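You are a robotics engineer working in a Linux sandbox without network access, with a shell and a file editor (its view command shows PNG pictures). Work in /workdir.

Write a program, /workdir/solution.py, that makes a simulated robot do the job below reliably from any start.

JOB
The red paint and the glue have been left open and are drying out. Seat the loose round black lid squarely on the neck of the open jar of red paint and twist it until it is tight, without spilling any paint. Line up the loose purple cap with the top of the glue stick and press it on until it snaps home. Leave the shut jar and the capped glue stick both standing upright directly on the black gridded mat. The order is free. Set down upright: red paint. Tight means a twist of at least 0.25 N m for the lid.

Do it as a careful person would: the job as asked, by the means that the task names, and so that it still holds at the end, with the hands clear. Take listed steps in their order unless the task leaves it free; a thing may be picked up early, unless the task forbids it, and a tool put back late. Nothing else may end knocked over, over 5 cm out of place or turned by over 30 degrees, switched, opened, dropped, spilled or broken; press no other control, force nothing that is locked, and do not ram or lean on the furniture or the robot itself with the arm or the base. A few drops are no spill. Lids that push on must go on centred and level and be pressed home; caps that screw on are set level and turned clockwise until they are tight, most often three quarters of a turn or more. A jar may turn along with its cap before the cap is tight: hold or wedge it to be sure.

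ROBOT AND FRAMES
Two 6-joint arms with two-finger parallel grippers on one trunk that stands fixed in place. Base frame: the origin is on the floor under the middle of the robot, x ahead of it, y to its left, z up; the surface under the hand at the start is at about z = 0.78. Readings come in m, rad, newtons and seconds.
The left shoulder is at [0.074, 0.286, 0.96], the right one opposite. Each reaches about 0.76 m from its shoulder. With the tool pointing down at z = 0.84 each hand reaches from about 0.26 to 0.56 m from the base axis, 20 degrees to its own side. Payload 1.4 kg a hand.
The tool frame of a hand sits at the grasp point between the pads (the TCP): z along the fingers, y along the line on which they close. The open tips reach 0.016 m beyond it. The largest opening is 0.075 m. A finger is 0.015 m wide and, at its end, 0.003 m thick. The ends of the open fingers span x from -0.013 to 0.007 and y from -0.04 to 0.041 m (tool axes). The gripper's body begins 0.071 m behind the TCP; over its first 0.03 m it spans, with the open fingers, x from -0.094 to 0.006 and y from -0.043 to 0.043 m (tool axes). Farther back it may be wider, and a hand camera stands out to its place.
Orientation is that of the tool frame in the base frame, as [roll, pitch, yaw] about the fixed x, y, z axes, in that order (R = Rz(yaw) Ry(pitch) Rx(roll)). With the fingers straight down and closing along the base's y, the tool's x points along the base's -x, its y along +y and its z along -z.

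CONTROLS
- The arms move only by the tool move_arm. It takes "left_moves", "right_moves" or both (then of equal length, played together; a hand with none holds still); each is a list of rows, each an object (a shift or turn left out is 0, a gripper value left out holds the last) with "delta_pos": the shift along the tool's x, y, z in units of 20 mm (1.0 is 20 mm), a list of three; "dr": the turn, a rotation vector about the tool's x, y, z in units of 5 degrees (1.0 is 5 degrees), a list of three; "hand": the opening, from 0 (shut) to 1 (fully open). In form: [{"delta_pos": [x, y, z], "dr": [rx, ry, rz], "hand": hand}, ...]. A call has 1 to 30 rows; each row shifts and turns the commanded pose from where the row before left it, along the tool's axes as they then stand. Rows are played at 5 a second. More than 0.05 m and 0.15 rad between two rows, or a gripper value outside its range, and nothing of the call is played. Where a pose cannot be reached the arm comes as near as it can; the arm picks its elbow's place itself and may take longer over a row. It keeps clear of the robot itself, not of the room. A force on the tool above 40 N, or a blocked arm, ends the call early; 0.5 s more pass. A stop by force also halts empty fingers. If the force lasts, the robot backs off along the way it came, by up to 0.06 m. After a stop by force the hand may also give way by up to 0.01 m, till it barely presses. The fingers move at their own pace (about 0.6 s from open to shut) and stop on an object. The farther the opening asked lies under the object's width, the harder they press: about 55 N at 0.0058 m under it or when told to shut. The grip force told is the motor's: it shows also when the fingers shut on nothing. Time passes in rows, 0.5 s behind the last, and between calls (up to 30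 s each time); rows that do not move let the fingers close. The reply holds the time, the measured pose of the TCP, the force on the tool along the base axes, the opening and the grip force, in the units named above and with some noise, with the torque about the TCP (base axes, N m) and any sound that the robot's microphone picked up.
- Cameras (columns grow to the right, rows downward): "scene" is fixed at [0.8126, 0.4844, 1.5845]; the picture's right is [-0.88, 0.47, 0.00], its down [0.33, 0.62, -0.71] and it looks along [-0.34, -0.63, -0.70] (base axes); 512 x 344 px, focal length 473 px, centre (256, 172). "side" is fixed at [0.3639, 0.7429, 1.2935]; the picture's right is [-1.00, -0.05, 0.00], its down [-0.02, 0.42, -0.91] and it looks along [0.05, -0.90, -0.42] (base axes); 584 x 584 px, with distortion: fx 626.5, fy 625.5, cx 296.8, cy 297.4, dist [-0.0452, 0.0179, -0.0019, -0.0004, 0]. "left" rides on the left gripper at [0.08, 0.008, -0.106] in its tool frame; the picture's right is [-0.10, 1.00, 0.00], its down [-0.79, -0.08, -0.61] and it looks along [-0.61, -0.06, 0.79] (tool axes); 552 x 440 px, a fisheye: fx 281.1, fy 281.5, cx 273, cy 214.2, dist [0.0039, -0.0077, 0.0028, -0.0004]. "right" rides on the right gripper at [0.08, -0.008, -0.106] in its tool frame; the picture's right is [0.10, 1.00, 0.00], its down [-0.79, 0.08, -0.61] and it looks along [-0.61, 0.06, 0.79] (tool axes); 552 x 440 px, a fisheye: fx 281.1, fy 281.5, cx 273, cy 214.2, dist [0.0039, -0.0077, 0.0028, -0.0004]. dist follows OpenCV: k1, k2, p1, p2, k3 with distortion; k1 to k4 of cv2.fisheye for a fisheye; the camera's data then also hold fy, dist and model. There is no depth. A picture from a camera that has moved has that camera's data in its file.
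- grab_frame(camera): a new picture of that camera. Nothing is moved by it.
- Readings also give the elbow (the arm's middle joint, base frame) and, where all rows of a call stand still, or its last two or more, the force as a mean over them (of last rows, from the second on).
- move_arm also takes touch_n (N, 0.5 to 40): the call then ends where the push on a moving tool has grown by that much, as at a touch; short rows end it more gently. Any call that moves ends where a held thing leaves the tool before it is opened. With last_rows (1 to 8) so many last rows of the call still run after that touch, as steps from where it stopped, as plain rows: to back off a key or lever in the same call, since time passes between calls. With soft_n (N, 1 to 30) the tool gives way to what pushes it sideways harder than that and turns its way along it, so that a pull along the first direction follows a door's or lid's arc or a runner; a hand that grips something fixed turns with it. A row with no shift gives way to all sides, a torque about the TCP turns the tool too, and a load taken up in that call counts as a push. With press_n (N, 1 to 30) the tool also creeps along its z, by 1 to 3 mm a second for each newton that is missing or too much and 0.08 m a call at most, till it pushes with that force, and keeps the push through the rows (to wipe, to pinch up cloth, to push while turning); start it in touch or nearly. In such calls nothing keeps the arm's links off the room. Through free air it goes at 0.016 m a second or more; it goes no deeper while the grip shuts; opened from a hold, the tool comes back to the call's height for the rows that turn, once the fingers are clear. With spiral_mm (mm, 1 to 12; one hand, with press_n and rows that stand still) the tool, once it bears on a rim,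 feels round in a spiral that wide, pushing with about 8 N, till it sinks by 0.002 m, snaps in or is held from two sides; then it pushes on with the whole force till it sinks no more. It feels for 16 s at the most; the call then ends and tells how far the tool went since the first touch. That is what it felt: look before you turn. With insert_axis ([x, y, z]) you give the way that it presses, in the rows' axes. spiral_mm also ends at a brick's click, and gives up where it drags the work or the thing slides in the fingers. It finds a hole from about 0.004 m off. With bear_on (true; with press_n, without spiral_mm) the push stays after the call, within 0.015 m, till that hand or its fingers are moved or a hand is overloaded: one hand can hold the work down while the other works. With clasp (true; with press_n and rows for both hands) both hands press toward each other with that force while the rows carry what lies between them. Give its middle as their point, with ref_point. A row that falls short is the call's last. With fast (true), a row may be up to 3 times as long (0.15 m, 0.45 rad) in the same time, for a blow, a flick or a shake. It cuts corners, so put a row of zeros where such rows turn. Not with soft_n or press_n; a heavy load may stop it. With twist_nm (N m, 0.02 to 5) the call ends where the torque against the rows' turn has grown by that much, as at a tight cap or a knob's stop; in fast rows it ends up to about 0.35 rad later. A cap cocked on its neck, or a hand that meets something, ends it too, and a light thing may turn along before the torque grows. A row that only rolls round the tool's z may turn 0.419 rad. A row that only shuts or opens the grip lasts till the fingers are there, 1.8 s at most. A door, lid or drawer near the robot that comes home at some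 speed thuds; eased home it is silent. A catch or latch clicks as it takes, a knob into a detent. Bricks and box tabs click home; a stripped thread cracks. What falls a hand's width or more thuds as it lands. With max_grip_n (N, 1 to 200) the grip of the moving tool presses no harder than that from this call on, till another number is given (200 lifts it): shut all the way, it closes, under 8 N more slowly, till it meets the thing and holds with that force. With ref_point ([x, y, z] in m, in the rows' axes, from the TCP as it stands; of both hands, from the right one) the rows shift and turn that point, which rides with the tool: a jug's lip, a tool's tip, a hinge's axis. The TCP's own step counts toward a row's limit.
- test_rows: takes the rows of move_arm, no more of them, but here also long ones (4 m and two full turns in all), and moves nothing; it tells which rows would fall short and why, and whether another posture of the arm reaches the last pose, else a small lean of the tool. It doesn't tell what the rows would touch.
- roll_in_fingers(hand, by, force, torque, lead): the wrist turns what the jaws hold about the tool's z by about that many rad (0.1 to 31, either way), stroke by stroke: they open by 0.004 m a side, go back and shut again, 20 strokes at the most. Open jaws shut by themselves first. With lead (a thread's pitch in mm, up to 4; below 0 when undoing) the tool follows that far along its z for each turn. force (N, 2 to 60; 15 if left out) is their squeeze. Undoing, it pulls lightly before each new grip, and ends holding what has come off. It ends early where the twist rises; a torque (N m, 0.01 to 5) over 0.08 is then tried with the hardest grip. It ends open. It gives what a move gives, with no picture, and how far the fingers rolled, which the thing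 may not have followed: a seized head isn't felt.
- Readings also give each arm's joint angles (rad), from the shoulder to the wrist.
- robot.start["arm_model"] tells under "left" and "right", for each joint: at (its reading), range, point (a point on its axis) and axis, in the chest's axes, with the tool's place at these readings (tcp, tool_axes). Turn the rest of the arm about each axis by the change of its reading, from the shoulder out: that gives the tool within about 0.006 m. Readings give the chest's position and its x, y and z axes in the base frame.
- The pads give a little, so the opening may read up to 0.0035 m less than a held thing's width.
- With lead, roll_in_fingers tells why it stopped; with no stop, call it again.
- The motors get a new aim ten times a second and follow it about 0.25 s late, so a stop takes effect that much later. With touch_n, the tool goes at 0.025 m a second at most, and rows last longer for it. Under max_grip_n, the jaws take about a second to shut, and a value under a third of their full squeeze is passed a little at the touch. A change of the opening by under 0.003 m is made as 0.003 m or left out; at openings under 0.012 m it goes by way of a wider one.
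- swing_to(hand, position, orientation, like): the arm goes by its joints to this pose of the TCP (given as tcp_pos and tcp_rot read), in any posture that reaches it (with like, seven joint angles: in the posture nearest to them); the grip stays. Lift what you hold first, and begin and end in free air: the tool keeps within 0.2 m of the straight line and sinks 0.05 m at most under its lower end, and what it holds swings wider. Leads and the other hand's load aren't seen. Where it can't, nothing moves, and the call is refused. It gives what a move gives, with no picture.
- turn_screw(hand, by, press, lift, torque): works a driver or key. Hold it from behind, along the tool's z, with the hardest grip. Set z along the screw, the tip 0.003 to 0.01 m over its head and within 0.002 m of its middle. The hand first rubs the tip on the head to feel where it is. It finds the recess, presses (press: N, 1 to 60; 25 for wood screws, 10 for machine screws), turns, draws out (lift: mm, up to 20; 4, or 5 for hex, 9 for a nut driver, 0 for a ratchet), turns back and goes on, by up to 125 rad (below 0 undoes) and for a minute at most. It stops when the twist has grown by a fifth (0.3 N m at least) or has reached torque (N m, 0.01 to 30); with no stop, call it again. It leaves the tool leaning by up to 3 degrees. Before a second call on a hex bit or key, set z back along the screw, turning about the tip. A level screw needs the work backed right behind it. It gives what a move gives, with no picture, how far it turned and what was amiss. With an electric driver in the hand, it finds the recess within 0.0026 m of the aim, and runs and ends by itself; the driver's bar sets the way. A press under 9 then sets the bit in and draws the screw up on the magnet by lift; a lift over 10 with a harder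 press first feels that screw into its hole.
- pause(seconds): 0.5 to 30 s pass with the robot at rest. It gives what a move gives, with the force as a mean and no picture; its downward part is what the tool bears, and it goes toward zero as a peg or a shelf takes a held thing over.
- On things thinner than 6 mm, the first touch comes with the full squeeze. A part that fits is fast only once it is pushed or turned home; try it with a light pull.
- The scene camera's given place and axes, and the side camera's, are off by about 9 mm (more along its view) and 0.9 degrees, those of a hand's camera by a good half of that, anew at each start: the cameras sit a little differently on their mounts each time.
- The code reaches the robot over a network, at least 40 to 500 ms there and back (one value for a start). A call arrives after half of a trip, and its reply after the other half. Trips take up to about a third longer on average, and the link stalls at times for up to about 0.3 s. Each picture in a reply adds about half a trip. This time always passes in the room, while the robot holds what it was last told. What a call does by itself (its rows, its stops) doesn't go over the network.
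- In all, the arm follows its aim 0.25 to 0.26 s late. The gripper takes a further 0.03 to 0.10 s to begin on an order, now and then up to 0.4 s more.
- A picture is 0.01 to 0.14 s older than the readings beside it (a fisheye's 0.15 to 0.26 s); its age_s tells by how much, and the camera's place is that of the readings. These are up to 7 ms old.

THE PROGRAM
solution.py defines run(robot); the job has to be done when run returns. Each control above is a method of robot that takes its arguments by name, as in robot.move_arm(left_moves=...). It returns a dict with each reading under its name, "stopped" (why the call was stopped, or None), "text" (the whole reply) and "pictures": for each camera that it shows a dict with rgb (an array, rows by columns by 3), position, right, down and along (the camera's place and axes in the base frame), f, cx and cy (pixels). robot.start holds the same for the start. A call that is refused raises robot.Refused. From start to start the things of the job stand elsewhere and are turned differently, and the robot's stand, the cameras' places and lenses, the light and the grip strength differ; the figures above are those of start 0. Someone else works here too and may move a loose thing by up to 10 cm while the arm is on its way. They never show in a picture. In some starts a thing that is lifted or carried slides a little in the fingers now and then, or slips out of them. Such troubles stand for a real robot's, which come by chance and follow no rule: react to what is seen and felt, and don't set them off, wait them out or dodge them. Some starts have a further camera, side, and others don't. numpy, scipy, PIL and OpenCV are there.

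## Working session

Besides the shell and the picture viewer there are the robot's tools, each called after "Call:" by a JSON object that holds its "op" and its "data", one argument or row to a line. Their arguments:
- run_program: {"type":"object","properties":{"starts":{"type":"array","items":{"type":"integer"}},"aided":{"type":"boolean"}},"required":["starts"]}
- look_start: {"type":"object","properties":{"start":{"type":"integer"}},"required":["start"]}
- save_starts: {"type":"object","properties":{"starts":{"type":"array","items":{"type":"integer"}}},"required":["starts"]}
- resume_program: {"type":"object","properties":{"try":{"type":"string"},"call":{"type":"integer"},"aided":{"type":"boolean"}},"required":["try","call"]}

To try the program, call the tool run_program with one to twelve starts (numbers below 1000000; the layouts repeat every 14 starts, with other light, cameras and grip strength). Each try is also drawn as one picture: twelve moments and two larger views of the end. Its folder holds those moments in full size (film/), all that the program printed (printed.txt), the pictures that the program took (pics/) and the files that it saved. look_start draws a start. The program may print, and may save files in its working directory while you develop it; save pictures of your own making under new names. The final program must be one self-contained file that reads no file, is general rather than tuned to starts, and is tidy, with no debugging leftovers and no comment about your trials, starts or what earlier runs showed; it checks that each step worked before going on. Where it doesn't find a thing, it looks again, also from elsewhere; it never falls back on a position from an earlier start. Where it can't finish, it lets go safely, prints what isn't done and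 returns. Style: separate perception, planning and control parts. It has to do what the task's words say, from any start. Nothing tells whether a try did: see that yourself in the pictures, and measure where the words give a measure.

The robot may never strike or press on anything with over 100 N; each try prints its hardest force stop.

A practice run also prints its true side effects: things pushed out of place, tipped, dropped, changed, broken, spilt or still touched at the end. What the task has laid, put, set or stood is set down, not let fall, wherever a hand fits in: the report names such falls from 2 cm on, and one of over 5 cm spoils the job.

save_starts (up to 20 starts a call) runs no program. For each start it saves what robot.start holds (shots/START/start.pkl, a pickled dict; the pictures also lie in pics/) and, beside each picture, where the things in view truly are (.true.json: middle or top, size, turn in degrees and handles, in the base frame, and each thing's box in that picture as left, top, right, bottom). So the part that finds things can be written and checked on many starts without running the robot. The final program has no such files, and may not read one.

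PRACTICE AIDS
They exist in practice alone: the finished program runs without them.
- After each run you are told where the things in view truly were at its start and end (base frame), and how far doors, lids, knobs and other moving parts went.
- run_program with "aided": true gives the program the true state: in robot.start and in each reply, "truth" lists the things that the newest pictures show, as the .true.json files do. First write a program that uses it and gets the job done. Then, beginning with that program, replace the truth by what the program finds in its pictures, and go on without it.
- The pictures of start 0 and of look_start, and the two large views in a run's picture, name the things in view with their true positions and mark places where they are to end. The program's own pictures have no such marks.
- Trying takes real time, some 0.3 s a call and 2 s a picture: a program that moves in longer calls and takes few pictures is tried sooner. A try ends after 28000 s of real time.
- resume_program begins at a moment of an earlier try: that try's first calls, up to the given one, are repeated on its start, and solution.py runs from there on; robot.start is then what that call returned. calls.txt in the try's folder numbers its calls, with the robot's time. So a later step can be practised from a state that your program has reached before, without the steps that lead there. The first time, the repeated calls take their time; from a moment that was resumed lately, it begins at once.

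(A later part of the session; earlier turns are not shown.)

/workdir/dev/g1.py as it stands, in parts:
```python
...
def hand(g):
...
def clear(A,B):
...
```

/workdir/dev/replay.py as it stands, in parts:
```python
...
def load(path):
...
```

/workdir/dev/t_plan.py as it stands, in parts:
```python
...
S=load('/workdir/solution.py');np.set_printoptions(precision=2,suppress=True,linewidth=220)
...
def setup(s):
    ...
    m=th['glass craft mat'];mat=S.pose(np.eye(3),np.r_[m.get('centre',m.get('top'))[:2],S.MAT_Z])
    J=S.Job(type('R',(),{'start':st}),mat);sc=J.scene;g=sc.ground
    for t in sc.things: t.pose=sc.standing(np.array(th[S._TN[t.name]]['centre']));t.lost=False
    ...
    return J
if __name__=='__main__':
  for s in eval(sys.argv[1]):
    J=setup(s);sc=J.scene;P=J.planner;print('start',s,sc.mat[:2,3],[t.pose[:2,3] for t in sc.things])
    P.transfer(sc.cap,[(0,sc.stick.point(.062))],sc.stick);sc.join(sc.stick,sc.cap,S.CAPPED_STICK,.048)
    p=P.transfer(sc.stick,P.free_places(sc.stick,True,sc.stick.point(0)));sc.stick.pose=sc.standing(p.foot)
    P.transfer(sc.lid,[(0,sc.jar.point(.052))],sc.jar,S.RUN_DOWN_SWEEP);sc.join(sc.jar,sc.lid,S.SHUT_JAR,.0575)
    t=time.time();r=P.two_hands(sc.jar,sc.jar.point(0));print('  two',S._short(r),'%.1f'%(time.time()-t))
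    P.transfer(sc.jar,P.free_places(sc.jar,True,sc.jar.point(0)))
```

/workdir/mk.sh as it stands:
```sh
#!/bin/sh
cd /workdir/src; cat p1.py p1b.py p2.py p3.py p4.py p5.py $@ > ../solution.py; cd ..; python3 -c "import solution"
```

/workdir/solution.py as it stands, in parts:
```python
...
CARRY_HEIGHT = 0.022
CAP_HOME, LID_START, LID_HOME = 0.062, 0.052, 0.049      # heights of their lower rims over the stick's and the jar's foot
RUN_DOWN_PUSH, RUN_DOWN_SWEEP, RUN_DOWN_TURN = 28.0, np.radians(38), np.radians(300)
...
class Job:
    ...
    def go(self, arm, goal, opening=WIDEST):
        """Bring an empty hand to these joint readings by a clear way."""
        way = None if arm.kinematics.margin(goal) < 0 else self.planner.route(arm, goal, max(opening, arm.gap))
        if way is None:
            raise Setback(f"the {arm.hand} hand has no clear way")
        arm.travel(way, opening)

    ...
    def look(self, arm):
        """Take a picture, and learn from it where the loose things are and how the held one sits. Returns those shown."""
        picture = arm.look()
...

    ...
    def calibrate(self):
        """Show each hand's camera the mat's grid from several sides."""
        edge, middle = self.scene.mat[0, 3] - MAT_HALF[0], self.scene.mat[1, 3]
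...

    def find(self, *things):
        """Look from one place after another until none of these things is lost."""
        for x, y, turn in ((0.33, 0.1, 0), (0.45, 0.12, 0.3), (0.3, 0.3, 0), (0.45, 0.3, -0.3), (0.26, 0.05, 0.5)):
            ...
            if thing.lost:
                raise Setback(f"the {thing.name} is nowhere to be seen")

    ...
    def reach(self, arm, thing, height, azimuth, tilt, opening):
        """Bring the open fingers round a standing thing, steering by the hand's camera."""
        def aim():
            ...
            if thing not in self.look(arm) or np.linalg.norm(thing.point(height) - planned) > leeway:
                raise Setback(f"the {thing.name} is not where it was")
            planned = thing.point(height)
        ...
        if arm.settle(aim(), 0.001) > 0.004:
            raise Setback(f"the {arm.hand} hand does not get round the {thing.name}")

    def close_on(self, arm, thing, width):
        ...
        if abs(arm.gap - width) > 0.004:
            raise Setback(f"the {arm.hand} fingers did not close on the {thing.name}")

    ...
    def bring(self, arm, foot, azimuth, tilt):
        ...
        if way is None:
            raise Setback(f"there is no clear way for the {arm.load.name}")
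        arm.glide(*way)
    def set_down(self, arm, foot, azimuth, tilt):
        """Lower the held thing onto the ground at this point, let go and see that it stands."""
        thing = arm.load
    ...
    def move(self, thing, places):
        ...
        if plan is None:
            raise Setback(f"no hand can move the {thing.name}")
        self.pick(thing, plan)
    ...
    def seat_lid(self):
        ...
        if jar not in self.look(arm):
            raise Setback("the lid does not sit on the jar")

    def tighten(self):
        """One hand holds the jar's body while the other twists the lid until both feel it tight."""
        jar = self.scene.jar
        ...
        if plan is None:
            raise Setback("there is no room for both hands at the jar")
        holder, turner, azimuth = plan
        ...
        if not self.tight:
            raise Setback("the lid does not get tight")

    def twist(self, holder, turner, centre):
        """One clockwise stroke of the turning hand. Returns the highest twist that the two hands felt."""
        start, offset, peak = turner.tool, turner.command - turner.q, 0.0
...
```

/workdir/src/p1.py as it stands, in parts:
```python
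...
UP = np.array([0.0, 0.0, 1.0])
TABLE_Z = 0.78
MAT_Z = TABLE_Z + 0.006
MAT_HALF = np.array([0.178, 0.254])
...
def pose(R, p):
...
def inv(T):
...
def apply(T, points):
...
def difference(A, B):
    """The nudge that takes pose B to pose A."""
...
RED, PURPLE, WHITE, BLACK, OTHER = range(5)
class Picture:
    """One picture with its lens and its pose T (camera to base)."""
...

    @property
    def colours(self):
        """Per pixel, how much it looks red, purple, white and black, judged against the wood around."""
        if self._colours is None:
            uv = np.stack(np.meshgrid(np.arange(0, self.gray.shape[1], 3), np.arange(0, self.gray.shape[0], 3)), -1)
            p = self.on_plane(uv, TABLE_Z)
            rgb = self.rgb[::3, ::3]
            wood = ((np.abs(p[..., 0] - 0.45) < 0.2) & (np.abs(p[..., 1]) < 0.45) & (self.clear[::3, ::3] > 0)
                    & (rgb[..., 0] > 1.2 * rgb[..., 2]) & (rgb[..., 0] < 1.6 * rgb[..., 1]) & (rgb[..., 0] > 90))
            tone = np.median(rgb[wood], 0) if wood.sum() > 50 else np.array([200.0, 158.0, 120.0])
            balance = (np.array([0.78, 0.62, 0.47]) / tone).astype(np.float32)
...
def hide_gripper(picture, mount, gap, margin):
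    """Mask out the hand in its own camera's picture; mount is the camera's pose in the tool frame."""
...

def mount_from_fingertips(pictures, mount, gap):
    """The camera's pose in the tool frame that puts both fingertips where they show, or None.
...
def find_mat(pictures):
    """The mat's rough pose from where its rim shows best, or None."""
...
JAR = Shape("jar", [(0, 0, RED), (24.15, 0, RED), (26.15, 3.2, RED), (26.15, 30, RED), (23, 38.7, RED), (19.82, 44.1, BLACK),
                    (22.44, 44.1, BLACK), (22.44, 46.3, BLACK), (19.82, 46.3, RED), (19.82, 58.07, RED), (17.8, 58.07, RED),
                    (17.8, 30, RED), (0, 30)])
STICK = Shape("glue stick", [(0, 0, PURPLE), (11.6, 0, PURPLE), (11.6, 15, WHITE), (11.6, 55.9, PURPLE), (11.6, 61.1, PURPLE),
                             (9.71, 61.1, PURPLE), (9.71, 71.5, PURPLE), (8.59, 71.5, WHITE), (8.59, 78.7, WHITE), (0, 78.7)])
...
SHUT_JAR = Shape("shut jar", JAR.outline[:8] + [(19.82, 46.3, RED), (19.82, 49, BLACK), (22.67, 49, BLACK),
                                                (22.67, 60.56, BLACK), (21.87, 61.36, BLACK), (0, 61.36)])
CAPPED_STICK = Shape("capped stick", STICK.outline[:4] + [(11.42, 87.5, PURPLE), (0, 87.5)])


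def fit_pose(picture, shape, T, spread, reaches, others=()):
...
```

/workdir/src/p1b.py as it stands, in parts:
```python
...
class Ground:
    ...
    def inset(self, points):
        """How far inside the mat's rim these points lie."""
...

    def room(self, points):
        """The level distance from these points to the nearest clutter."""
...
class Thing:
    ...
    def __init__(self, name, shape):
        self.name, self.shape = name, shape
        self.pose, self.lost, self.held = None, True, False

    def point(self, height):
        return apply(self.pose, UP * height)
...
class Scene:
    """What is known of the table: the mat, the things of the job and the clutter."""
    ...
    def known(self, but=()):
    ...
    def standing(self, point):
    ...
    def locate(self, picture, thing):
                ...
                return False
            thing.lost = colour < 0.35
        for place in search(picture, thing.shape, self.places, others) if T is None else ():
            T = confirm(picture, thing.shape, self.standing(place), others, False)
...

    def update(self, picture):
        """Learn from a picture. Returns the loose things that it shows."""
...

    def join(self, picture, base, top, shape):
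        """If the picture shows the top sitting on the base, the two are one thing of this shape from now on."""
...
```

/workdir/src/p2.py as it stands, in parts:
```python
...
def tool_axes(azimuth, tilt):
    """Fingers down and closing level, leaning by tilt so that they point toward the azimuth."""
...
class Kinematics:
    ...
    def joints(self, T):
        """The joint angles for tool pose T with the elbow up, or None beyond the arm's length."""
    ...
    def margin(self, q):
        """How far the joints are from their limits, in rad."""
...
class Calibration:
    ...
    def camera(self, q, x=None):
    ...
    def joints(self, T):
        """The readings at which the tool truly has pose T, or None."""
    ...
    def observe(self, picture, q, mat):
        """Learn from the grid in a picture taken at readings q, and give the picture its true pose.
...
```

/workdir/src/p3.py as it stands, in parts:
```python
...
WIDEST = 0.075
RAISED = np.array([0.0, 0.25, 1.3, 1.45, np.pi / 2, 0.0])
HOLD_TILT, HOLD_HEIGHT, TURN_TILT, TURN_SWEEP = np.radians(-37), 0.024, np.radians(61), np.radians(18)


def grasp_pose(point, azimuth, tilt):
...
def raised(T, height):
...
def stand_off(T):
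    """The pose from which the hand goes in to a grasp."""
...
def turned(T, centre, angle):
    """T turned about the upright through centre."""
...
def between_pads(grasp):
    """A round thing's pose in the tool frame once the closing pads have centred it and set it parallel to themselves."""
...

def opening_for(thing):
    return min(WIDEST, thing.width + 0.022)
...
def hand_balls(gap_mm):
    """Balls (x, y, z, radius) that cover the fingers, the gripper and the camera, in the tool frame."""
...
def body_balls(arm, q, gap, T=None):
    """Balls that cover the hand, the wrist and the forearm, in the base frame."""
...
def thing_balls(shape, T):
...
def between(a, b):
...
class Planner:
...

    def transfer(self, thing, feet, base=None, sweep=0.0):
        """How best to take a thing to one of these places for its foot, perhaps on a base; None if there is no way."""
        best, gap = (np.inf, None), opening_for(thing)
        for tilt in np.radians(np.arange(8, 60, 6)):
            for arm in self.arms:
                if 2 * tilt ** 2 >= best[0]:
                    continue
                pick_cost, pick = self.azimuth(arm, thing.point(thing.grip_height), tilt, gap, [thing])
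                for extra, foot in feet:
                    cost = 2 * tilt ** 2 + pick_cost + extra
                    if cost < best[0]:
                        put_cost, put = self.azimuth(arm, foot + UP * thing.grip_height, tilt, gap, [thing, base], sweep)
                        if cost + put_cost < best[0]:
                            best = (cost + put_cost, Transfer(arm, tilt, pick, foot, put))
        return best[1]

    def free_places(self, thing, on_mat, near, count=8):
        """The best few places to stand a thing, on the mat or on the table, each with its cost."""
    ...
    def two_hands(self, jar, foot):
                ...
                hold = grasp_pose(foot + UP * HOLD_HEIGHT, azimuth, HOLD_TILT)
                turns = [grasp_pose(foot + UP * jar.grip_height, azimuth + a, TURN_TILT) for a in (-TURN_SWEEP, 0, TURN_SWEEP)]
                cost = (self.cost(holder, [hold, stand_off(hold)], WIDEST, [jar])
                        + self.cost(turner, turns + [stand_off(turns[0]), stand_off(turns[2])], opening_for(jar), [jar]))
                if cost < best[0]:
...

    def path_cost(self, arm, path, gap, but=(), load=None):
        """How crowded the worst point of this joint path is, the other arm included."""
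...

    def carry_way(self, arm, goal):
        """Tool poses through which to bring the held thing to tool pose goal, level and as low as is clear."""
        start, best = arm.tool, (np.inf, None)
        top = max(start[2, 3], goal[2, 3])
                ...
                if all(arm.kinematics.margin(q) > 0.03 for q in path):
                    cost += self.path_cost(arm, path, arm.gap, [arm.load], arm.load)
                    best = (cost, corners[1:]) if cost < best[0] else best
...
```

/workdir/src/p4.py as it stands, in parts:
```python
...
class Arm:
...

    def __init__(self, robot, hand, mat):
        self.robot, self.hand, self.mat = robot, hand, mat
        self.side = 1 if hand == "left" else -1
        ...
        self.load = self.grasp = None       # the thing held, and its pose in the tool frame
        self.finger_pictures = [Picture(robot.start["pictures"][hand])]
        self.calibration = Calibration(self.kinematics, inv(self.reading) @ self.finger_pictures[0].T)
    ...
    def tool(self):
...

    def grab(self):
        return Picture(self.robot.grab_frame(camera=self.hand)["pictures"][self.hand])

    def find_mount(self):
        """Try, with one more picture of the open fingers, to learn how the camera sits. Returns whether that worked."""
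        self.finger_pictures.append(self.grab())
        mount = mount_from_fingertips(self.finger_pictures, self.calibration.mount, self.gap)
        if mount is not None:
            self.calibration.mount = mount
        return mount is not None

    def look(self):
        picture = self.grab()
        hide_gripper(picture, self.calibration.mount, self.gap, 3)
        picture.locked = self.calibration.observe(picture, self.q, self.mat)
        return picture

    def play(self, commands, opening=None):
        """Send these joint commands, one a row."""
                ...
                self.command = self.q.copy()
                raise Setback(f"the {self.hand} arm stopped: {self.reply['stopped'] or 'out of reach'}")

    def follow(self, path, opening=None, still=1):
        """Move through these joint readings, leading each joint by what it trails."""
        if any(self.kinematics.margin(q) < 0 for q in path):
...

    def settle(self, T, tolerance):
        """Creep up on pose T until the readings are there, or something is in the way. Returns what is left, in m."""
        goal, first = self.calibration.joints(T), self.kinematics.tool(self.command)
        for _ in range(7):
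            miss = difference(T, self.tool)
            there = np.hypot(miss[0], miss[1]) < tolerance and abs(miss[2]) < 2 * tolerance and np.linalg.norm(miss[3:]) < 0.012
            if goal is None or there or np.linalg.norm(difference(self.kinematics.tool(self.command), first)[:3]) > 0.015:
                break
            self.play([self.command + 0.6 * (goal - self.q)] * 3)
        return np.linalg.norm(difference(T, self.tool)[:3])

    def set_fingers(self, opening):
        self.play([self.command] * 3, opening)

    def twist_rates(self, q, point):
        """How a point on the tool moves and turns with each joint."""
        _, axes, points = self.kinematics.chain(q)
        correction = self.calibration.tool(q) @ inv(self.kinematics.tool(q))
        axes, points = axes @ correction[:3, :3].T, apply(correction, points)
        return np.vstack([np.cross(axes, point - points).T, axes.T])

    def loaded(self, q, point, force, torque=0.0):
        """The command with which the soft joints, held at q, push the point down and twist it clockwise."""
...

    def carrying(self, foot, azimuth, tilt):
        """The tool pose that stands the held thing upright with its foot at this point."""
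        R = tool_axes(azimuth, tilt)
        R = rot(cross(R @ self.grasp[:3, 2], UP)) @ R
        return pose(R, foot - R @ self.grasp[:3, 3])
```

```bash
cd /workdir && python3 - <<'E'
s=open('src/p1b.py').read()
a=s.index('    def join')
s=s[:a]+'''    def join(self, base, top):
        """From now on the two are one thing."""
        self.things.remove(top)
        base.shape = CLOSED[base.shape]

    def top_shows(self, picture, base, top):
        """Whether the picture shows the top sitting on the base."""
        seat = base.pose @ pose(np.eye(3), UP * (CLOSED.get(base.shape, base.shape).height - top.shape.height))
        return agreement(picture, top.shape, seat, self.known([base, top]))[0] > 0.4
'''
s=s.replace('''            thing.lost = colour < 0.35
''','''            if colour < 0.35:
                self.lose(thing)
''').replace('''    def update(self, picture):''','''    def lose(self, thing):
        thing.lost = True
        self.ground.forget(thing.point(0), 0.13)

    def update(self, picture):''').replace('''    def room(self, points):''','''    def forget(self, point, radius):
        self.bare &= np.linalg.norm(self.cells[..., :2] - point[:2], axis=-1) > radius

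    def room(self, points):''').replace('''        self.pose, self.lost, self.held = None, True, False
''','''        self.pose, self.lost, self.held = None, True, False
        self.times_moved = 0
''')
open('src/p1b.py','w').write(s)
s=open('src/p1.py').read()
s=s.replace('''(11.42, 87.5, PURPLE), (0, 87.5)])
''','''(11.42, 87.5, PURPLE), (0, 87.5)])
CLOSED = {JAR: SHUT_JAR, STICK: CAPPED_STICK}
''')
open('src/p1.py','w').write(s)

s=open('src/p3.py').read()
s=s.replace('''HOLD_TILT, HOLD_HEIGHT, TURN_TILT, TURN_SWEEP = np.radians(-37), 0.024, np.radians(61), np.radians(18)
''','''MIDDLE = np.array([0.36, 0.0, TABLE_Z])   # where both hands reach with ease
HOLD_TILT, HOLD_HEIGHT = np.radians(-41), 0.023
TURN_TILT, TURN_FROM, TURN_TO, TURN_OPENING = np.radians(61), np.radians(14), np.radians(-22), 0.06
TOUCH = 100.0                             # the cost of a way on which something would be touched
''')
s=s.replace("for a in (-TURN_SWEEP, 0, TURN_SWEEP)]","for a in (TURN_TO, 0, TURN_FROM)]").replace("turns + [stand_off(turns[0]), stand_off(turns[2])], opening_for(jar), [jar]))","turns + [stand_off(turns[0]), stand_off(turns[2])], TURN_OPENING, [jar]))")
a=s.index('    def transfer');b=s.index('    def free_places')
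s=s[:a]+'''    def transfer(self, thing, feet, base=None, sweep=0.0):
        """How best to take a thing to one of these places for its foot, perhaps on a base; None if there is no way."""
        best, gap = (np.inf, None), opening_for(thing)
        grips = [(arm, arm.tilt) for arm in self.arms if arm.load is thing]
        for arm, tilt in grips or [(arm, tilt) for tilt in np.radians(np.arange(8, 60, 6)) for arm in self.arms]:
            if 2 * tilt ** 2 >= best[0]:
                continue
            pick_cost, pick = (0.0, None) if grips else self.azimuth(arm, thing.point(thing.grip_height), tilt, gap, [thing])
            for extra, foot in feet:
                cost = 2 * tilt ** 2 + pick_cost + extra
                if cost < best[0]:
                    put_cost, put = self.azimuth(arm, foot + UP * thing.grip_height, tilt, gap, [thing, base], sweep)
                    if cost + put_cost < best[0]:
                        best = (cost + put_cost, Transfer(arm, tilt, pick, foot, put))
        return best[1]

'''+s[b:]
a=s.index('    def path_cost');b=s.index('    def carry_way')
s=s[:a]+'''    def path_cost(self, arm, path, gap, load=None):
        """How crowded the worst point of this joint path is, the other arm included; TOUCH and more if it is blocked."""
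        other = next(a for a in self.arms if a is not arm)
        obstacle, costs = body_balls(other, other.q, other.gap), []
        for q in path:
            T = arm.calibration.tool(q)
            balls = body_balls(arm, q, gap, T)
            if load is not None:
                balls = np.vstack([balls, thing_balls(load.shape, T @ arm.grasp)])
            apart = between(balls, obstacle)
            costs.append(np.inf if apart < 0 else self.crowding(balls, [load]) + 6 * shortfall(apart, 0.03))
        return min(max(costs), TOUCH) + 3 * np.isinf(costs).sum()

    def route(self, arm, goal, gap):
        """The cost of the best way for an empty hand, drawn up as far as the things in between need, and its joint waypoints."""
        best = (np.inf, None)
        for first, last in ((0, 0), (0.3, 0), (0, 0.3), (0.3, 0.3), (0.6, 0.3), (0.3, 0.6), (0.6, 0.6), (1, 1)):
            lifted = [q + part * (RAISED - q) * [0, 1, 1, 1, 1, 1] for q, part in ((arm.q, first), (goal, last)) if part]
            corners = [arm.q] + lifted + [goal]
            path = np.concatenate([np.linspace(a, b, 2 + int(np.abs(b - a).max() / 0.04))[1:] for a, b in zip(corners, corners[1:])])
            cost = 0.2 * (first + last)
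            if cost < best[0]:
                cost += self.path_cost(arm, path, gap)
                best = (cost, corners[1:]) if cost < best[0] else best
        return best

'''+s[b:]
s=s.replace("start, best = arm.tool, (np.inf, None)","start, best = arm.tool, (TOUCH, None)").replace("self.path_cost(arm, path, arm.gap, [arm.load], arm.load)","self.path_cost(arm, path, arm.gap, arm.load)")
s=s.replace('''def opening_for(thing):''','''def over_point(arm, point, turn):
    """Joint readings with the hand as upright as it gets at this point, turned by so much from straight out; or None."""
    azimuth = np.arctan2(*(point - arm.kinematics.points[0])[1::-1]) + turn
    for tilt in np.radians(np.arange(0, 60, 4)):
        q = arm.calibration.joints(grasp_pose(point, azimuth, tilt))
        if arm.kinematics.margin(q) > 0.1 and q[2] > 0.8:
            return q
    return None


def opening_for(thing):''')
open('src/p3.py','w').write(s)

s=open('src/p4.py').read()
s=s.replace("def __init__(self, robot, hand, mat):\n        self.robot, self.hand, self.mat = robot, hand, mat","def __init__(self, robot, hand):\n        self.robot, self.hand = robot, hand")
s=s.replace("        self.finger_pictures = [","        self.picture, self.mount_known = None, False\n        self.finger_pictures = [")
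a=s.index('    def find_mount');b=s.index('    def play')
s=s[:a]+'''    def find_mount(self):
        """Try, with one more picture of the open fingers, to learn how the camera sits on the hand."""
        self.finger_pictures.append(self.grab())
        mount = mount_from_fingertips(self.finger_pictures, self.calibration.mount, self.gap)
        if mount is not None:
            self.calibration.mount, self.mount_known = mount, True

    def look(self, mat):
        self.picture = picture = self.grab()
        hide_gripper(picture, self.calibration.mount, self.gap, 3)
        picture.locked = self.calibration.observe(picture, self.q, mat)
        return picture

'''+s[b:]
s=s.replace('''    def grab(self):''','''    @property
    def tilt(self):
        """The tilt of the hand at which the held thing is upright."""
        return np.arctan2(-self.grasp[0, 2], -self.grasp[2, 2])

    @property
    def load_gone(self):
        return self.load is not None and self.gap < self.load.width - 0.008

    def grab(self):''')
s=s.replace('''                raise Setback(f"the {self.hand} arm stopped: {self.reply['stopped'] or 'out of reach'}")
''','''                raise Setback(f"the {self.hand} arm stopped: {self.reply['stopped'] or 'out of reach'}")
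            if self.load_gone:
                raise Setback(f"the {self.load.name} slipped out of the fingers")
''')
a=s.index('    def settle');b=s.index('    def set_fingers')
s=s[:a]+'''    def settle(self, T, tolerance):
        """Creep up on pose T, the last bit with the light wrist joints alone. Returns what is left, in m."""
        first = self.kinematics.tool(self.command)
        for _ in range(8):
            miss, goal = difference(T, self.tool), self.calibration.joints(T)
            near = np.linalg.norm(miss[:2]) < 0.002 and abs(miss[2]) < 0.0016 and np.linalg.norm(miss[3:]) < 0.02
            wound_up = np.linalg.norm(difference(self.kinematics.tool(self.command), first)[:3]) > 0.015
            if goal is None or wound_up or (near and np.linalg.norm(miss[:2]) < tolerance):
                break
            change = 0.6 * (goal - self.q)
            if near:
                weight = np.array([1, 1, 0.4])
                rates = self.twist_rates(self.q, T[:3, 3])[:3, 3:5]
                change = np.r_[0, 0, 0, 0.8 * np.linalg.lstsq(rates * weight[:, None], miss[:3] * weight, rcond=None)[0], 0]
            self.play([self.command + change] * 3)
        return np.linalg.norm(difference(T, self.tool)[:3])

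    def relax(self):
        """Take all push off the hand."""
        self.play([(self.command + self.q) / 2, self.q, self.q])

'''+s[b:]
s=s.replace('''    def carrying(self, foot, azimuth, tilt):''','''    def carrying(self, foot, azimuth):''').replace("R = tool_axes(azimuth, tilt)\n","R = tool_axes(azimuth, self.tilt)\n")
open('src/p4.py','w').write(s)
E
cat > src/p5.py <<'E'


# ---------------------------------------------------------------- the job

CARRY_HEIGHT = 0.022
CAP_HOME, LID_START = 0.062, 0.052      # heights of their lower rims over the stick's and the jar's foot
CAP_CAUGHT = 0.0667                     # a cap that stays above this under a light push rests on the neck's edge
RUN_DOWN_PUSH, RUN_DOWN_SWEEP, RUN_DOWN_TURN = 28.0, np.radians(38), np.radians(300)
TWIST_AIM, TWIST_ENOUGH = 0.5, 0.38     # N m; well over what counts as tight, as the joints' friction blurs the reading


class Handling:
    """Looking for things, taking them and setting them down. Each action checks its outcome and raises Setback."""

    def __init__(self, arms, scene):
        self.arms, self.scene, self.planner = arms, scene, Planner(scene, arms)

    def go(self, arm, goal, opening=WIDEST):
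        """Bring an empty hand to these joint readings by a clear way."""
        cost, way = (TOUCH, None) if arm.kinematics.margin(goal) < 0 else self.planner.route(arm, goal, max(opening, arm.gap))
        if cost >= TOUCH:
            raise Setback(f"the {arm.hand} hand has no clear way")
        arm.travel(way, opening)

    def park(self, arm):
        rest = RAISED - [0.4, 0, 0, 0, 0, 0]
        if np.abs(arm.q - rest).max() > 0.1:
            arm.travel(self.planner.route(arm, rest, arm.gap)[1])

    def make_room_for(self, arm):
        self.park(next(other for other in self.arms if other is not arm))

    def look(self, arm):
        """Take a picture, and learn from it where the loose things are and how the held one sits. Returns those shown."""
        picture = arm.look(self.scene.mat)
        if arm.load:
            arm.load.pose = arm.load_pose
        shown = self.scene.update(picture)
        if arm.load:
            T = slipped_to(picture, arm.load.shape, arm.load_pose, self.scene.known([arm.load]))
            if T is not None:
                arm.load.pose, arm.grasp = T, inv(arm.tool) @ T
        return shown

    def view(self, arm, x, y, height, turn):
        """Look from above this point of the table. Returns the things shown."""
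        q = over_point(arm, np.array([x, y, TABLE_Z + height]), turn)
        if q is None:
            return []
        self.make_room_for(arm)
        self.go(arm, q)
        return self.look(arm)

    def view_of(self, thing):
        """Look, with the nearer hand, at where the thing was last seen."""
        x, y, _ = thing.point(0)
        return self.view(self.arms[int(y < 0)], np.clip(x - 0.06, 0.27, 0.52), y, 0.16, 0)

    def calibrate(self):
        """Show each hand's camera the mat's grid from several sides."""
        edge, middle = self.scene.mat[0, 3] - MAT_HALF[0], self.scene.mat[1, 3]
        for arm in self.arms:
            for ahead, aside, height, turn in ((0.05, 0.13, 0.125, 0), (0.02, 0.03, 0.115, 0.4), (-0.04, 0.15, 0.12, -0.3),
                                               (-0.14, 0.1, 0.16, 0)):
                self.view(arm, edge + ahead, middle + arm.side * aside, height, arm.side * turn)

    def find(self, *things):
        """Look from one place after another until none of these things is lost."""
        for thing in things:
            if thing.lost and thing.pose is not None:
                self.view_of(thing)
        for arm in self.arms:
            for x, y, turn in ((0.33, 0.1, 0), (0.26, 0.05, 0.5), (0.45, 0.1, 0.3), (0.45, 0.3, -0.3), (0.3, 0.3, 0)):
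                if any(thing.lost for thing in things):
                    self.view(arm, x, arm.side * y, 0.16, arm.side * turn)
        for thing in things:
            if thing.lost:
                raise Setback(f"the {thing.name} is nowhere to be seen")

    def expect(self, arm, thing, leeway):
        """Look again at a thing that should be within leeway of where it was last seen."""
        before = thing.point(thing.grip_height)
        if thing not in self.look(arm):
            self.scene.lose(thing)
        if thing.lost or np.linalg.norm(thing.point(thing.grip_height) - before) > leeway:
            raise Setback(f"the {thing.name} is not where it was")

    def reach(self, arm, thing, height, azimuth, tilt, opening):
        """Bring the open fingers round a standing thing, steering by the hand's camera."""
        def aim():
            return grasp_pose(thing.point(height), azimuth, tilt)

        self.go(arm, arm.calibration.joints(stand_off(aim())), opening)
        self.expect(arm, thing, 0.018)
        if np.isinf(self.planner.crowding(body_balls(arm, arm.q, opening, aim()), [thing])):
            raise Setback(f"something is in the way at the {thing.name}")
        arm.glide(raised(aim(), 0.003), step=0.008)
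        self.centre_on(arm, thing, height, azimuth, tilt)

    def centre_on(self, arm, thing, height, azimuth, tilt):
        self.expect(arm, thing, 0.009)
        if arm.settle(grasp_pose(thing.point(height), azimuth, tilt), 0.001) > 0.005:
            raise Setback(f"the {arm.hand} hand does not get round the {thing.name}")

    def close_on(self, arm, thing, width):
        arm.set_fingers(0.0)
        if not -0.005 < arm.gap - width < 0.003:
            raise Setback(f"the {arm.hand} fingers did not close on the {thing.name}")

    def take(self, arm, thing):
        grasp = inv(arm.tool) @ thing.pose
        self.close_on(arm, thing, thing.width)
        picture = arm.look(self.scene.mat)
        thing.pose = fit_pose(picture, thing.shape, arm.tool @ between_pads(grasp), (0.0007, 0.0007, 0.005), (3, 2, 1.5),
                              self.scene.known([thing]))[0]
        arm.load, arm.grasp, thing.held = thing, inv(arm.tool) @ thing.pose, True

    def release(self, arm):
        thing, arm.load = arm.load, None
        thing.pose, thing.held = arm.load_pose, False
        arm.set_fingers(opening_for(thing))

    def withdraw(self, arm):
        arm.glide(stand_off(arm.tool), step=0.01)

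    def pick(self, thing, plan):
        arm = plan.arm
        self.make_room_for(arm)
        self.reach(arm, thing, thing.grip_height, plan.pick, plan.tilt, opening_for(thing))
        self.take(arm, thing)
        arm.glide(raised(arm.tool, CARRY_HEIGHT), step=0.008)
        self.look(arm)

    def bring(self, arm, foot, azimuth):
        way = self.planner.carry_way(arm, arm.carrying(foot, azimuth))
        if way is None:
            raise Setback(f"there is no clear way for the {arm.load.name}")
        arm.glide(*way)

    def set_down(self, arm, foot, azimuth):
        """Lower the held thing onto the ground at this point, let go and see that it stands."""
        thing = arm.load
        self.look(arm)
        T = arm.carrying(foot, azimuth)
        if self.planner.path_cost(arm, [arm.calibration.joints(raised(T, 0.003))], opening_for(thing), thing) >= TOUCH:
            raise Setback(f"the place for the {thing.name} is taken")
        arm.glide(raised(T, 0.005), step=0.005)
        arm.glide(raised(T, -0.003), step=0.002)
        if arm.load_pose[2, 3] > foot[2] + 0.002:
            arm.bear(3)
        self.release(arm)
        self.withdraw(arm)
        self.expect(arm, thing, 0.015)

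    def move(self, thing, places):
        """Stand a thing, held already or not, at the best of these places."""
        plan = self.planner.transfer(thing, places)
        if plan is None:
            raise Setback(f"no hand can move the {thing.name}")
        thing.times_moved += 1
        if not thing.held:
            self.pick(thing, plan)
        self.bring(plan.arm, np.r_[plan.foot[:2], TABLE_Z + CARRY_HEIGHT], plan.put)
        self.set_down(plan.arm, plan.foot, plan.put)

    def make_space(self, *wanted):
        """Move one thing that is out of easy reach, or hems in a wanted one, to a roomy place."""
        def distance(a, b):
            return np.linalg.norm((a.point(0) - b.point(0))[:2])

        near = [t for t in self.scene.things if t not in wanted and not t.lost and any(distance(t, w) < 0.12 for w in wanted)]
        far_first = sorted(wanted, key=lambda t: -np.linalg.norm(t.point(0) - MIDDLE))
        for thing in sorted(near + far_first, key=lambda t: t.times_moved):
            places = [(cost, foot) for cost, foot in self.planner.free_places(thing, False, MIDDLE, 14)
                      if np.linalg.norm(foot - thing.point(0)) > 0.05]
            if self.planner.transfer(thing, places) is not None:
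                return self.move(thing, places)

    def put_back(self, arm):
        """Get rid of the held thing without letting it fall."""
        thing, foot = arm.load, arm.load_pose[:3, 3]
        if foot[2] < self.scene.ground.height(foot) + 0.005:
            return self.release(arm)
        arm.glide(raised(arm.tool, 0.018 if foot[2] > TABLE_Z + 0.04 else 0.003), step=0.005)
        self.look(arm)
        self.move(thing, self.planner.free_places(thing, False, foot, 14) + self.planner.free_places(thing, True, foot))

    def clear_hands(self):
        """Whatever was going on, end with both hands empty and out of the way."""
        for arm in self.arms:
            if arm.load_gone:
                thing, arm.load = arm.load, None
                thing.pose, thing.held = self.scene.standing(arm.tool[:3, 3]), False
                self.scene.lose(thing)
        for arm in sorted(self.arms, key=lambda a: -a.tool[2, 3]):
            arm.relax()
            if arm.load:
                self.put_back(arm)
            if arm.tool[2, 3] < TABLE_Z + 0.1:
                arm.set_fingers(min(WIDEST, arm.gap + 0.012))
                arm.glide(stand_off(arm.tool), step=0.01)
        for arm in self.arms:
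            self.park(arm)


class Job(Handling):
    """The steps of the job, and the order in which they are taken and taken up again."""

    def __init__(self, arms, scene):
        super().__init__(arms, scene)
        self.run_down_turn, self.tight = 0.0, False

    def plan_mating(self, top, base, seat):
        self.find(base, top)
        plan = self.planner.transfer(top, [(0, base.point(seat))], base)
        if plan is None:
            self.make_space(top, base)
            raise Setback(f"no hand could bring the {top.name} to the {base.name}")
        return plan

    def lower_onto(self, arm, base, azimuth):
        """Centre the held top over the base's upper end and lower it, level, till it is round that end."""
        rim = base.shape.height

        def over(height):
            return arm.carrying(base.point(rim) + UP * height, azimuth)

        for height in (0.007, 0.004, 0.004, 0.004, 0.004, 0.004):
            planned = base.point(rim)
            self.expect(arm, base, 0.015)
            arm.glide(over(height), step=0.005)
            arm.settle(over(height), 0.0004 if height < 0.005 else 0.001)
            if height < 0.005 and np.linalg.norm(base.point(rim) - planned) < 0.003:
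                arm.glide(raised(arm.tool, base.point(rim - 0.009)[2] - arm.load_pose[2, 3]), step=0.002)
                self.look(arm)
                if arm.load_pose[2, 3] < base.point(rim)[2] - 0.0035:
                    return
                arm.glide(raised(arm.tool, 0.008), step=0.003)
        raise Setback(f"the {arm.load.name} does not go onto the {base.name}")

    def press_cap(self, arm, limit):
        """Push the held cap harder and harder, a caught one only up to the limit. Returns whether it snapped home."""
        stick, cap, caught = self.scene.stick, arm.load, False
        for force in (8, 13, 18, 24, 30):
            if caught and force > limit:
                break
            try:
                arm.bear(force)
            finally:
                if "snap" in arm.reply["text"]:
                    self.scene.join(stick, cap)
                    arm.load, arm.grasp, stick.held = stick, arm.grasp @ pose(np.eye(3), -UP * CAP_HOME), True
            if arm.load is stick:
                arm.bear(min(force + 3, 20))
                break
            caught |= force == 8 and arm.load_pose[2, 3] > stick.point(CAP_CAUGHT)[2]
        arm.bear(0)
        return arm.load is stick

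    def cap_glue(self):
        stick, cap = self.scene.stick, self.scene.cap
        plan = self.plan_mating(cap, stick, CAP_HOME)
        arm = plan.arm
        self.pick(cap, plan)
        self.bring(arm, stick.point(STICK.height + 0.016), plan.put)
        for limit in (8, 13, 18, 30):
            self.lower_onto(arm, stick, plan.put)
            if self.press_cap(arm, limit):
                self.release(arm)
                self.withdraw(arm)
                return self.expect(arm, stick, 0.015)
            arm.glide(raised(arm.tool, stick.point(STICK.height + 0.007)[2] - arm.load_pose[2, 3]), step=0.003)
        raise Setback("the cap does not snap home")

    def seat_lid(self):
        jar, lid = self.scene.jar, self.scene.lid
        plan = self.plan_mating(lid, jar, LID_START)
        arm = plan.arm
        self.pick(lid, plan)
        self.bring(arm, jar.point(JAR.height + 0.016), plan.put)
        self.lower_onto(arm, jar, plan.put)
        arm.bear(8)
        arm.bear(0)
        self.release(arm)
        self.withdraw(arm)
        if not self.scene.top_shows(arm.look(self.scene.mat), jar, lid):
            self.scene.lose(lid)
            raise Setback("the lid does not sit on the jar")
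        self.scene.join(jar, lid)

    def run_down(self):
        """Turn the lid down its thread with one hand, pushing so that the table holds the jar."""
        jar = self.scene.jar
        self.find(jar)
        plan = self.planner.transfer(jar, [(0, jar.point(0))], sweep=RUN_DOWN_SWEEP)
        if plan is None:
            raise Setback("no hand can turn the lid")
        arm, azimuth = plan.arm, plan.put + RUN_DOWN_SWEEP
        self.make_room_for(arm)
        self.reach(arm, jar, jar.grip_height, azimuth, plan.tilt, opening_for(jar))
        while True:
            self.take(arm, jar)
            arm.bear(RUN_DOWN_PUSH)
            start, centre = arm.tool, arm.load_pose[:3, 3]
            path = [arm.calibration.joints(turned(start, centre, -a)) for a in np.linspace(0, 2 * RUN_DOWN_SWEEP, 17)[1:]]
            arm.play([arm.loaded(q, centre, RUN_DOWN_PUSH, 0.15) for q in path if q is not None])
            self.run_down_turn += 2 * RUN_DOWN_SWEEP
            arm.bear(0)
            self.release(arm)
            if self.run_down_turn >= RUN_DOWN_TURN:
                break
            again = grasp_pose(jar.point(jar.grip_height), azimuth, plan.tilt)
            arm.glide(turned(again, jar.point(0), -RUN_DOWN_SWEEP), again, step=0.02)
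            self.centre_on(arm, jar, jar.grip_height, azimuth, plan.tilt)
        self.withdraw(arm)
        self.expect(arm, jar, 0.015)

    def tighten(self):
        """One hand holds the jar's body while the other twists the lid until both feel it tight."""
        jar = self.scene.jar
        self.find(jar)
        cost, plan = self.planner.two_hands(jar, jar.point(0))
        if cost > 3:
            places = [(extra + self.planner.two_hands(jar, foot)[0], foot)
                      for extra, foot in self.planner.free_places(jar, False, MIDDLE, 14)]
            if min((c for c, _ in places), default=np.inf) < cost - 0.5:
                self.move(jar, places)
                cost, plan = self.planner.two_hands(jar, jar.point(0))
        if plan is None:
            raise Setback("there is no room for both hands at the jar")
        holder, turner, azimuth = plan
        self.make_room_for(holder)
        self.reach(holder, jar, HOLD_HEIGHT, azimuth, HOLD_TILT, WIDEST)
        self.close_on(holder, jar, 2 * JAR.radius)
        self.reach(turner, jar, jar.grip_height, azimuth + TURN_FROM, TURN_TILT, TURN_OPENING)
        for _ in range(14):
            self.close_on(turner, jar, jar.width)
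            self.tight = self.twist(holder, turner, jar.point(jar.grip_height)) >= TWIST_ENOUGH
            turner.relax()
            turner.set_fingers(TURN_OPENING)
            if self.tight:
                break
            turner.glide(grasp_pose(jar.point(jar.grip_height), azimuth + TURN_FROM, TURN_TILT))
            self.centre_on(turner, jar, jar.grip_height, azimuth + TURN_FROM, TURN_TILT)
        self.withdraw(turner)
        self.park(turner)
        holder.set_fingers(WIDEST)
        self.withdraw(holder)
        self.expect(holder, jar, 0.015)
        if not self.tight:
            raise Setback("the lid does not get tight")

    def twist(self, holder, turner, centre):
        """One clockwise stroke of the turning hand. Returns the highest twist that the two hands felt."""
        start, offset, peak = turner.tool, turner.command - turner.q, 0.0
        for angle in np.linspace(0, TURN_TO - TURN_FROM, 13)[1:]:
            q = turner.calibration.joints(turned(start, centre, angle))
            if q is None:
                break
            turner.play([q + offset] * 2)
            holder.take_in(turner.reply)
            peak = max(peak, (turner.twist_felt(centre) - holder.twist_felt(centre)) / 2)
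            if peak >= TWIST_AIM:
                break
        return peak

    def on_mat(self, thing):
        return not thing.lost and self.scene.ground.inset(thing.point(0)) > thing.shape.radius + 0.026

    def put_on_mat(self, thing):
        self.find(thing)
        if not self.on_mat(thing):
            self.move(thing, self.planner.free_places(thing, True, thing.point(0)))

    def glue_steps(self):
        """What is still to be done about the glue, each with the step that does it."""
        stick = self.scene.stick
        steps = [(stick.shape is CAPPED_STICK, "press the cap onto the glue stick", self.cap_glue),
                 (self.on_mat(stick), "stand the glue stick on the mat", lambda: self.put_on_mat(stick))]
        return [(text, step) for done, text, step in steps if not done]

    def paint_steps(self):
        """What is still to be done about the paint, each with the step that does it."""
        jar = self.scene.jar
        steps = [(jar.shape is SHUT_JAR, "seat the lid on the jar", self.seat_lid),
                 (self.tight or self.run_down_turn >= RUN_DOWN_TURN, "run the lid down", self.run_down),
                 (self.tight, "twist the lid tight", self.tighten),
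                 (self.on_mat(jar), "stand the jar on the mat", lambda: self.put_on_mat(jar))]
        return [(text, step) for done, text, step in steps if not done]

    def inspect(self):
        """See once more that what was stood on the mat is still there, and leave the hands clear."""
        for thing in (self.scene.jar, self.scene.stick):
            if self.on_mat(thing) and thing not in self.view_of(thing):
                self.scene.lose(thing)
        for arm in self.arms:
            self.park(arm)

    def attempt(self, step):
        """Take a step; after a setback, clear the hands. Returns whether the step went well."""
        try:
            step()
            return True
        except Setback as setback:
            print(f"Setback: {setback}.")
        for _ in range(4):
            try:
                self.clear_hands()
                break
            except Setback as setback:
                print(f"Setback while clearing the hands: {setback}.")
        return False

    def run(self):
        """Work through the job. Returns what is left undone."""
        self.attempt(self.calibrate)
        for _ in range(3):
            for steps in (self.glue_steps, self.paint_steps):
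                setbacks = 0
                for _ in range(10):
                    if steps() and setbacks < 3:
                        setbacks += not self.attempt(steps()[0][1])
            self.attempt(self.inspect)
            undone = [text for text, _ in self.glue_steps() + self.paint_steps()]
            if not undone:
                break
        return undone


def get_bearings(robot, arms):
    """Find the mat, and how each camera sits on its hand, with the hands high over the table. Returns the mat's pose."""
    mat = find_mat([Picture(data) for data in robot.start["pictures"].values()])
    for x, y, turn in ((0.26, 0.26, 0), (0.27, 0.16, 0.35), (0.3, 0.34, -0.35), (0.24, 0.2, -0.5), (0.36, 0.2, 0.6)):
        for arm in arms:
            q = over_point(arm, np.array([x, arm.side * y, TABLE_Z + 0.17]), arm.side * turn)
            if q is not None and (mat is None or not arm.mount_known):
                arm.travel([q], WIDEST)
                arm.find_mount()
        if mat is None:
            scene_picture = Picture(robot.grab_frame(camera="scene")["pictures"]["scene"])
            mat = find_mat([scene_picture] + [arm.finger_pictures[-1] for arm in arms])
    if mat is None:
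        raise Setback("the mat is nowhere to be seen")
    return mat


def run(robot):
    arms = [Arm(robot, hand) for hand in ("left", "right")]
    try:
        undone = Job(arms, Scene(get_bearings(robot, arms))).run()
    except Setback as setback:
        undone = [f"the whole job, as {setback}"]
    print("Not done: " + "; ".join(undone) + "." if undone else "Done: jar and glue stick are shut and stand on the mat.")
E
cat > src/dev_rec.py <<'E'


import pickle,io,sys,time,traceback
RESUME=None
class Rec:
    def __init__(s,robot):
        s.robot=robot;s.start=robot.start;s.Refused=robot.Refused;s.log=[];s.old=[]
        if RESUME:
            s.start,s.old=pickle.load(open('/workdir/runs/%s/log.pkl'%RESUME[0],'rb'));s.old=s.old[:RESUME[1]]
    def __getattr__(s,n):
        def f(**k):
            if len(s.log)<len(s.old):
                e=s.old[len(s.log)];s.log.append(e)
                assert e[0]==n,('diverged',len(s.log),n,e[0])
                return e[2]
            r=getattr(s.robot,n)(**k);s.log.append((n,k,r))
            x=[l for l in r['text'].split('\n') if l and not l.startswith(('t:','left','right','chest'))]
            if n!='grab_frame' and (x or r.get('stopped')): print('   !!',len(s.log),n,r.get('stopped'),x)
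            return r
        return f
def mm(d): return ' '.join('%.1f'%v for v in np.asarray(d)*np.r_[[1e3]*3,[57.3]*3][:len(d)]).join('[]')
_R=[None];_C=[];_G=[None]
_TN={'paint jar':'brick red paint jar','glue stick':'glue stick','lid':'lid','cap':'glue stick cap'}
_H={'paint jar':.029,'glue stick':.0398,'lid':.0064,'cap':.0128}
def _short(v):
    if isinstance(v,Thing): return v.name
    if isinstance(v,Arm): return v.hand
    if isinstance(v,Picture): return ''
    if isinstance(v,float): return '%.3f'%v
    if isinstance(v,np.ndarray): return str(np.round(v[:3,3] if v.ndim==2 else v,3))
    if isinstance(v,list): return '<%d>'%len(v)
    if isinstance(v,tuple): return '('+' '.join(_short(x) for x in v[:6])+')'
    return str(v)
def _wrap(cls,name,after=False):
    f=getattr(cls,name)
    def g(s,*a,**k):
        if not after: print('>',len(_R[0].log),name,*map(_short,a))
        t=time.process_time();r=f(s,*a,**k)
        if after: print('  =',len(_R[0].log),name,_short(r),'%.1fs'%(time.process_time()-t))
        return r
    setattr(cls,name,g)
for _n in 'calibrate find reach take release move lower_onto cap_glue seat_lid run_down tighten set_down bring clear_hands put_back make_space inspect stand_up'.split():
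    if hasattr(Job,_n): _wrap(Job,_n)
_wrap(Planner,'transfer',True);_wrap(Job,'twist',True);_wrap(Scene,'top_shows',True);_wrap(Job,'press_cap',True)
_fp,_ag=fit_pose,agreement
def confirm(picture,shape,guess,others,*a,_c=confirm):
    global fit_pose,agreement
    v=[]
    def fit_pose(*a,**k): r=_fp(*a,**k);v.extend(r[1:3]);return r
    def agreement(*a,**k): r=_ag(*a,**k);v.extend(r);return r
    T=_c(picture,shape,guess,others,*a);fit_pose,agreement=_fp,_ag
    _C.append((shape,T is not None,v[-4:],guess,T));return T
def pose_from_grid(picture,mat,doubt,_f=pose_from_grid):
    r=_f(picture,mat,doubt);d=None if r is None else difference(r[0],picture.T)
    _G[0]='nolock' if r is None else 'lock %.1f/%.1f'%(1e3*np.linalg.norm(d[:3]),57.3*np.linalg.norm(d[3:]));return r
_S=['']
def slipped_to(*a,_f=slipped_to):
    global fit_pose
    v=[]
    def fit_pose(*a,**k): r=_fp(*a,**k);v.append(r);return r
    T=_f(*a);fit_pose=_fp;_S[0]='%d>%d%s'%(v[0][1],v[-1][1],'' if T is None else ' SLIP %s'%mm(difference(T,a[2])));return T
def _look(s,arm,_f=Job.look):
    del _C[:];t0=time.process_time();shown=_f(s,arm);R=_R[0]
    th={t['name']:t for t in R.log[-1][2].get('truth',[])};m=[t for t in R.start.get('truth',[]) if t['name']=='glass craft mat'];o=[]
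    for t in s.scene.things:
        c=[c for c in _C if c[0] is t.shape and c[2][3]>.1]
        if not c and not t.lost and not t.held: continue
        x=t.name.split()[-1]+('*' if t.held else '')+('?' if t.lost else '')
        for k in c[:1]+[k for k in c[1:] if k[1]]: x+=' %s%d/%.0f/%.0f/%.0f'%('+' if k[1] else '-',k[2][0],k[2][1]*100,k[2][2]*100,k[2][3]*100)
        if t.held: x+=' '+_S[0]
        if (t in shown or t.held) and m and _TN[t.name] in th:
            tr=th[_TN[t.name]];e=apply(inv(s.scene.mat),t.point(_H[t.name]))-(np.array(tr['centre'])-np.r_[m[0].get('centre',m[0].get('top'))[:2],MAT_Z])
            x+=' e%s'%mm(e)+(' t%.0f/%s'%(np.degrees(np.arccos(t.pose[2,2])),tr.get('tilt')) if t.pose[2,2]<.9995 or tr.get('tilt') else '')
        o.append(x)
    print('  look',len(R.log),arm.hand[0],_G[0],'|',' | '.join(o))
    return shown
Job.look=_look
def _bear(s,force,*a,_f=Arm.bear):
    _f(s,force,*a);print('  bear',len(_R[0].log),force,'z %.1f'%((s.load_pose[2,3]-TABLE_Z)*1e3),s.read('ft_force'),'gap %.1f'%(s.gap*1e3))
Arm.bear=_bear
def _settle(s,T,tol,_f=Arm.settle):
    n=len(_R[0].log);b=mm(difference(T,s.tool)[:3]);r=_f(s,T,tol);print('  settle',len(_R[0].log)-n,b,'->',mm(difference(T,s.tool)));return r
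Arm.settle=_settle
def _fm(s,_f=Arm.find_mount):
    b=s.calibration.mount;_f(s);print('  mount',s.hand,s.mount_known,mm(difference(s.calibration.mount,b)))
Arm.find_mount=_fm
def run(robot,_f=run):
    np.set_printoptions(precision=2,suppress=True,linewidth=200)
    fake=type(robot).__name__=='Fake';real=sys.stdout
    if not fake: sys.stdout=open('dev.txt','w')
    R=_R[0]=Rec(robot)
    try: _f(R)
    except Exception: print(traceback.format_exc()[-1500:]);print('CRASH',traceback.format_exc()[-300:],file=real)
    finally:
        print('END',len(R.log))
        if not fake:
            pickle.dump((R.start,R.log),open('log.pkl','wb'));sys.stdout.close();sys.stdout=real
            for l in open('dev.txt'):
                if l.startswith(('Setback','Not','Done')): print(l.strip()[:160])
E
./mk.sh dev_rec.py; python3 - <<'E'
s=open('/workdir/dev/t_plan.py').read()
s=s.replace("J=S.Job(type('R',(),{'start':st}),mat)","r=type('R',(),{'start':st});J=S.Job([S.Arm(r,h) for h in('left','right')],S.Scene(mat))")
s=s[:s.index("if __name__")]+'''if __name__=='__main__':
  import io,contextlib
  for s in eval(sys.argv[1]):
    J=setup(s);sc=J.scene;P=J.planner
    with contextlib.redirect_stdout(io.StringIO()):
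      a=P.transfer(sc.cap,[(0,sc.stick.point(.062))],sc.stick);sc.join(sc.stick,sc.cap)
      p=P.transfer(sc.stick,P.free_places(sc.stick,True,sc.stick.point(0)));sc.stick.pose=sc.standing(p.foot)
      b=P.transfer(sc.lid,[(0,sc.jar.point(.052))],sc.jar);sc.join(sc.jar,sc.lid);c=P.transfer(sc.jar,[(0,sc.jar.point(0))],sweep=S.RUN_DOWN_SWEEP)
    o=[]
    for t in (-37,-41,-45): S.HOLD_TILT=np.radians(t);r=P.two_hands(sc.jar,sc.jar.point(0));o.append('%.1f'%r[0])
    print(s,sc.jar.pose[:2,3],[x and (x.arm.hand[0],round(np.degrees(x.tilt))) for x in(a,p,b,c)],o)
  for t in (-37,-41,-45):
    for fr,op in((18,.067),(14,.06),(-22,.06)):
      B=[np.c_[S.apply(T,h[:,:3]),h[:,3]] for T,h in((S.grasp_pose(S.UP*S.HOLD_HEIGHT,0,np.radians(t)),S.hand_balls(52)),(S.grasp_pose(S.UP*.0575,np.radians(fr),S.TURN_TILT),S.hand_balls(round(op*1e3))))]
      print(t,fr,'%.1f'%(S.between(*B)*1e3),end='; ')
  for a in J.arms: print([S.over_point(a,np.array([x,a.side*y,.95]),a.side*t) is not None for x,y,t in ((0.26, 0.26, 0), (0.27, 0.16, 0.35), (0.3, 0.34, -0.35), (0.24, 0.2, -0.5), (0.36, 0.2, 0.6))], a.kinematics.limits.T)
'''
open('/workdir/dev/t_plan.py','w').write(s)
E
python3 dev/t_plan.py "range(14)"
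```

```text
0 [ 0.37 -0.09] [('r', 8), ('r', 26), ('l', 20), ('r', 8)] ['0.0', '0.3', '1.5']
1 [ 0.4  -0.01] [('r', 20), ('r', 14), ('l', 14), ('r', 8)] ['0.1', '1.1', 'inf']
2 [0.35 0.05] [('r', 8), ('r', 26), ('l', 8), ('l', 8)] ['0.0', '0.3', '1.5']
3 [ 0.34 -0.04] [('r', 8), ('r', 14), ('l', 8), ('l', 8)] ['0.0', '0.3', '1.5']
4 [ 0.47 -0.02] [('r', 8), ('l', 26), ('l', 26), ('r', 20)] ['0.1', '1.1', 'inf']
5 [0.43 0.02] [('r', 8), ('r', 26), ('l', 20), ('l', 14)] ['0.0', '0.3', '1.5']
6 [0.41 0.12] [('r', 20), ('l', 32), ('l', 8), ('l', 8)] ['0.0', '0.3', '1.5']
7 [ 0.33 -0.08] [('r', 8), ('r', 20), ('l', 14), ('r', 8)] ['0.0', '0.3', '1.5']
8 [0.36 0.06] [('r', 8), ('r', 26), ('l', 8), ('l', 8)] ['0.0', '0.3', '1.5']
9 [0.45 0.08] [('r', 38), ('r', 26), ('l', 20), ('l', 8)] ['0.1', '0.3', '1.6']
10 [ 0.44 -0.02] [('r', 32), ('r', 26), ('l', 20), ('r', 14)] ['0.0', '0.3', '1.7']
11 [ 0.41 -0.04] [('r', 8), ('r', 26), ('l', 20), ('r', 8)] ['0.0', '0.3', '1.5']
12 [0.33 0.14] [('r', 14), ('l', 26), ('l', 8), ('l', 8)] ['0.0', '0.3', '1.5']
13 [ 0.41 -0.02] [('r', 8), ('r', 26), ('l', 14), ('r', 8)] ['0.0', '0.3', '1.5']
-37 18 1.6; -37 14 4.4; -37 -22 1.1; -41 18 4.1; -41 14 6.2; -41 -22 3.6; -45 18 6.4; -45 14 8.1; -45 -22 6.1; [True, True, True, True, True] [[-2.58 -1.54  0.03 -1.54  0.03 -2.06]
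 [ 3.02  2.06  3.05  1.54  3.11  2.06]]
[True, True, True, True, True] [[-2.58 -1.54  0.03 -1.54  0.03 -2.06]
 [ 3.02  2.06  3.05  1.54  3.11  2.06]]
```

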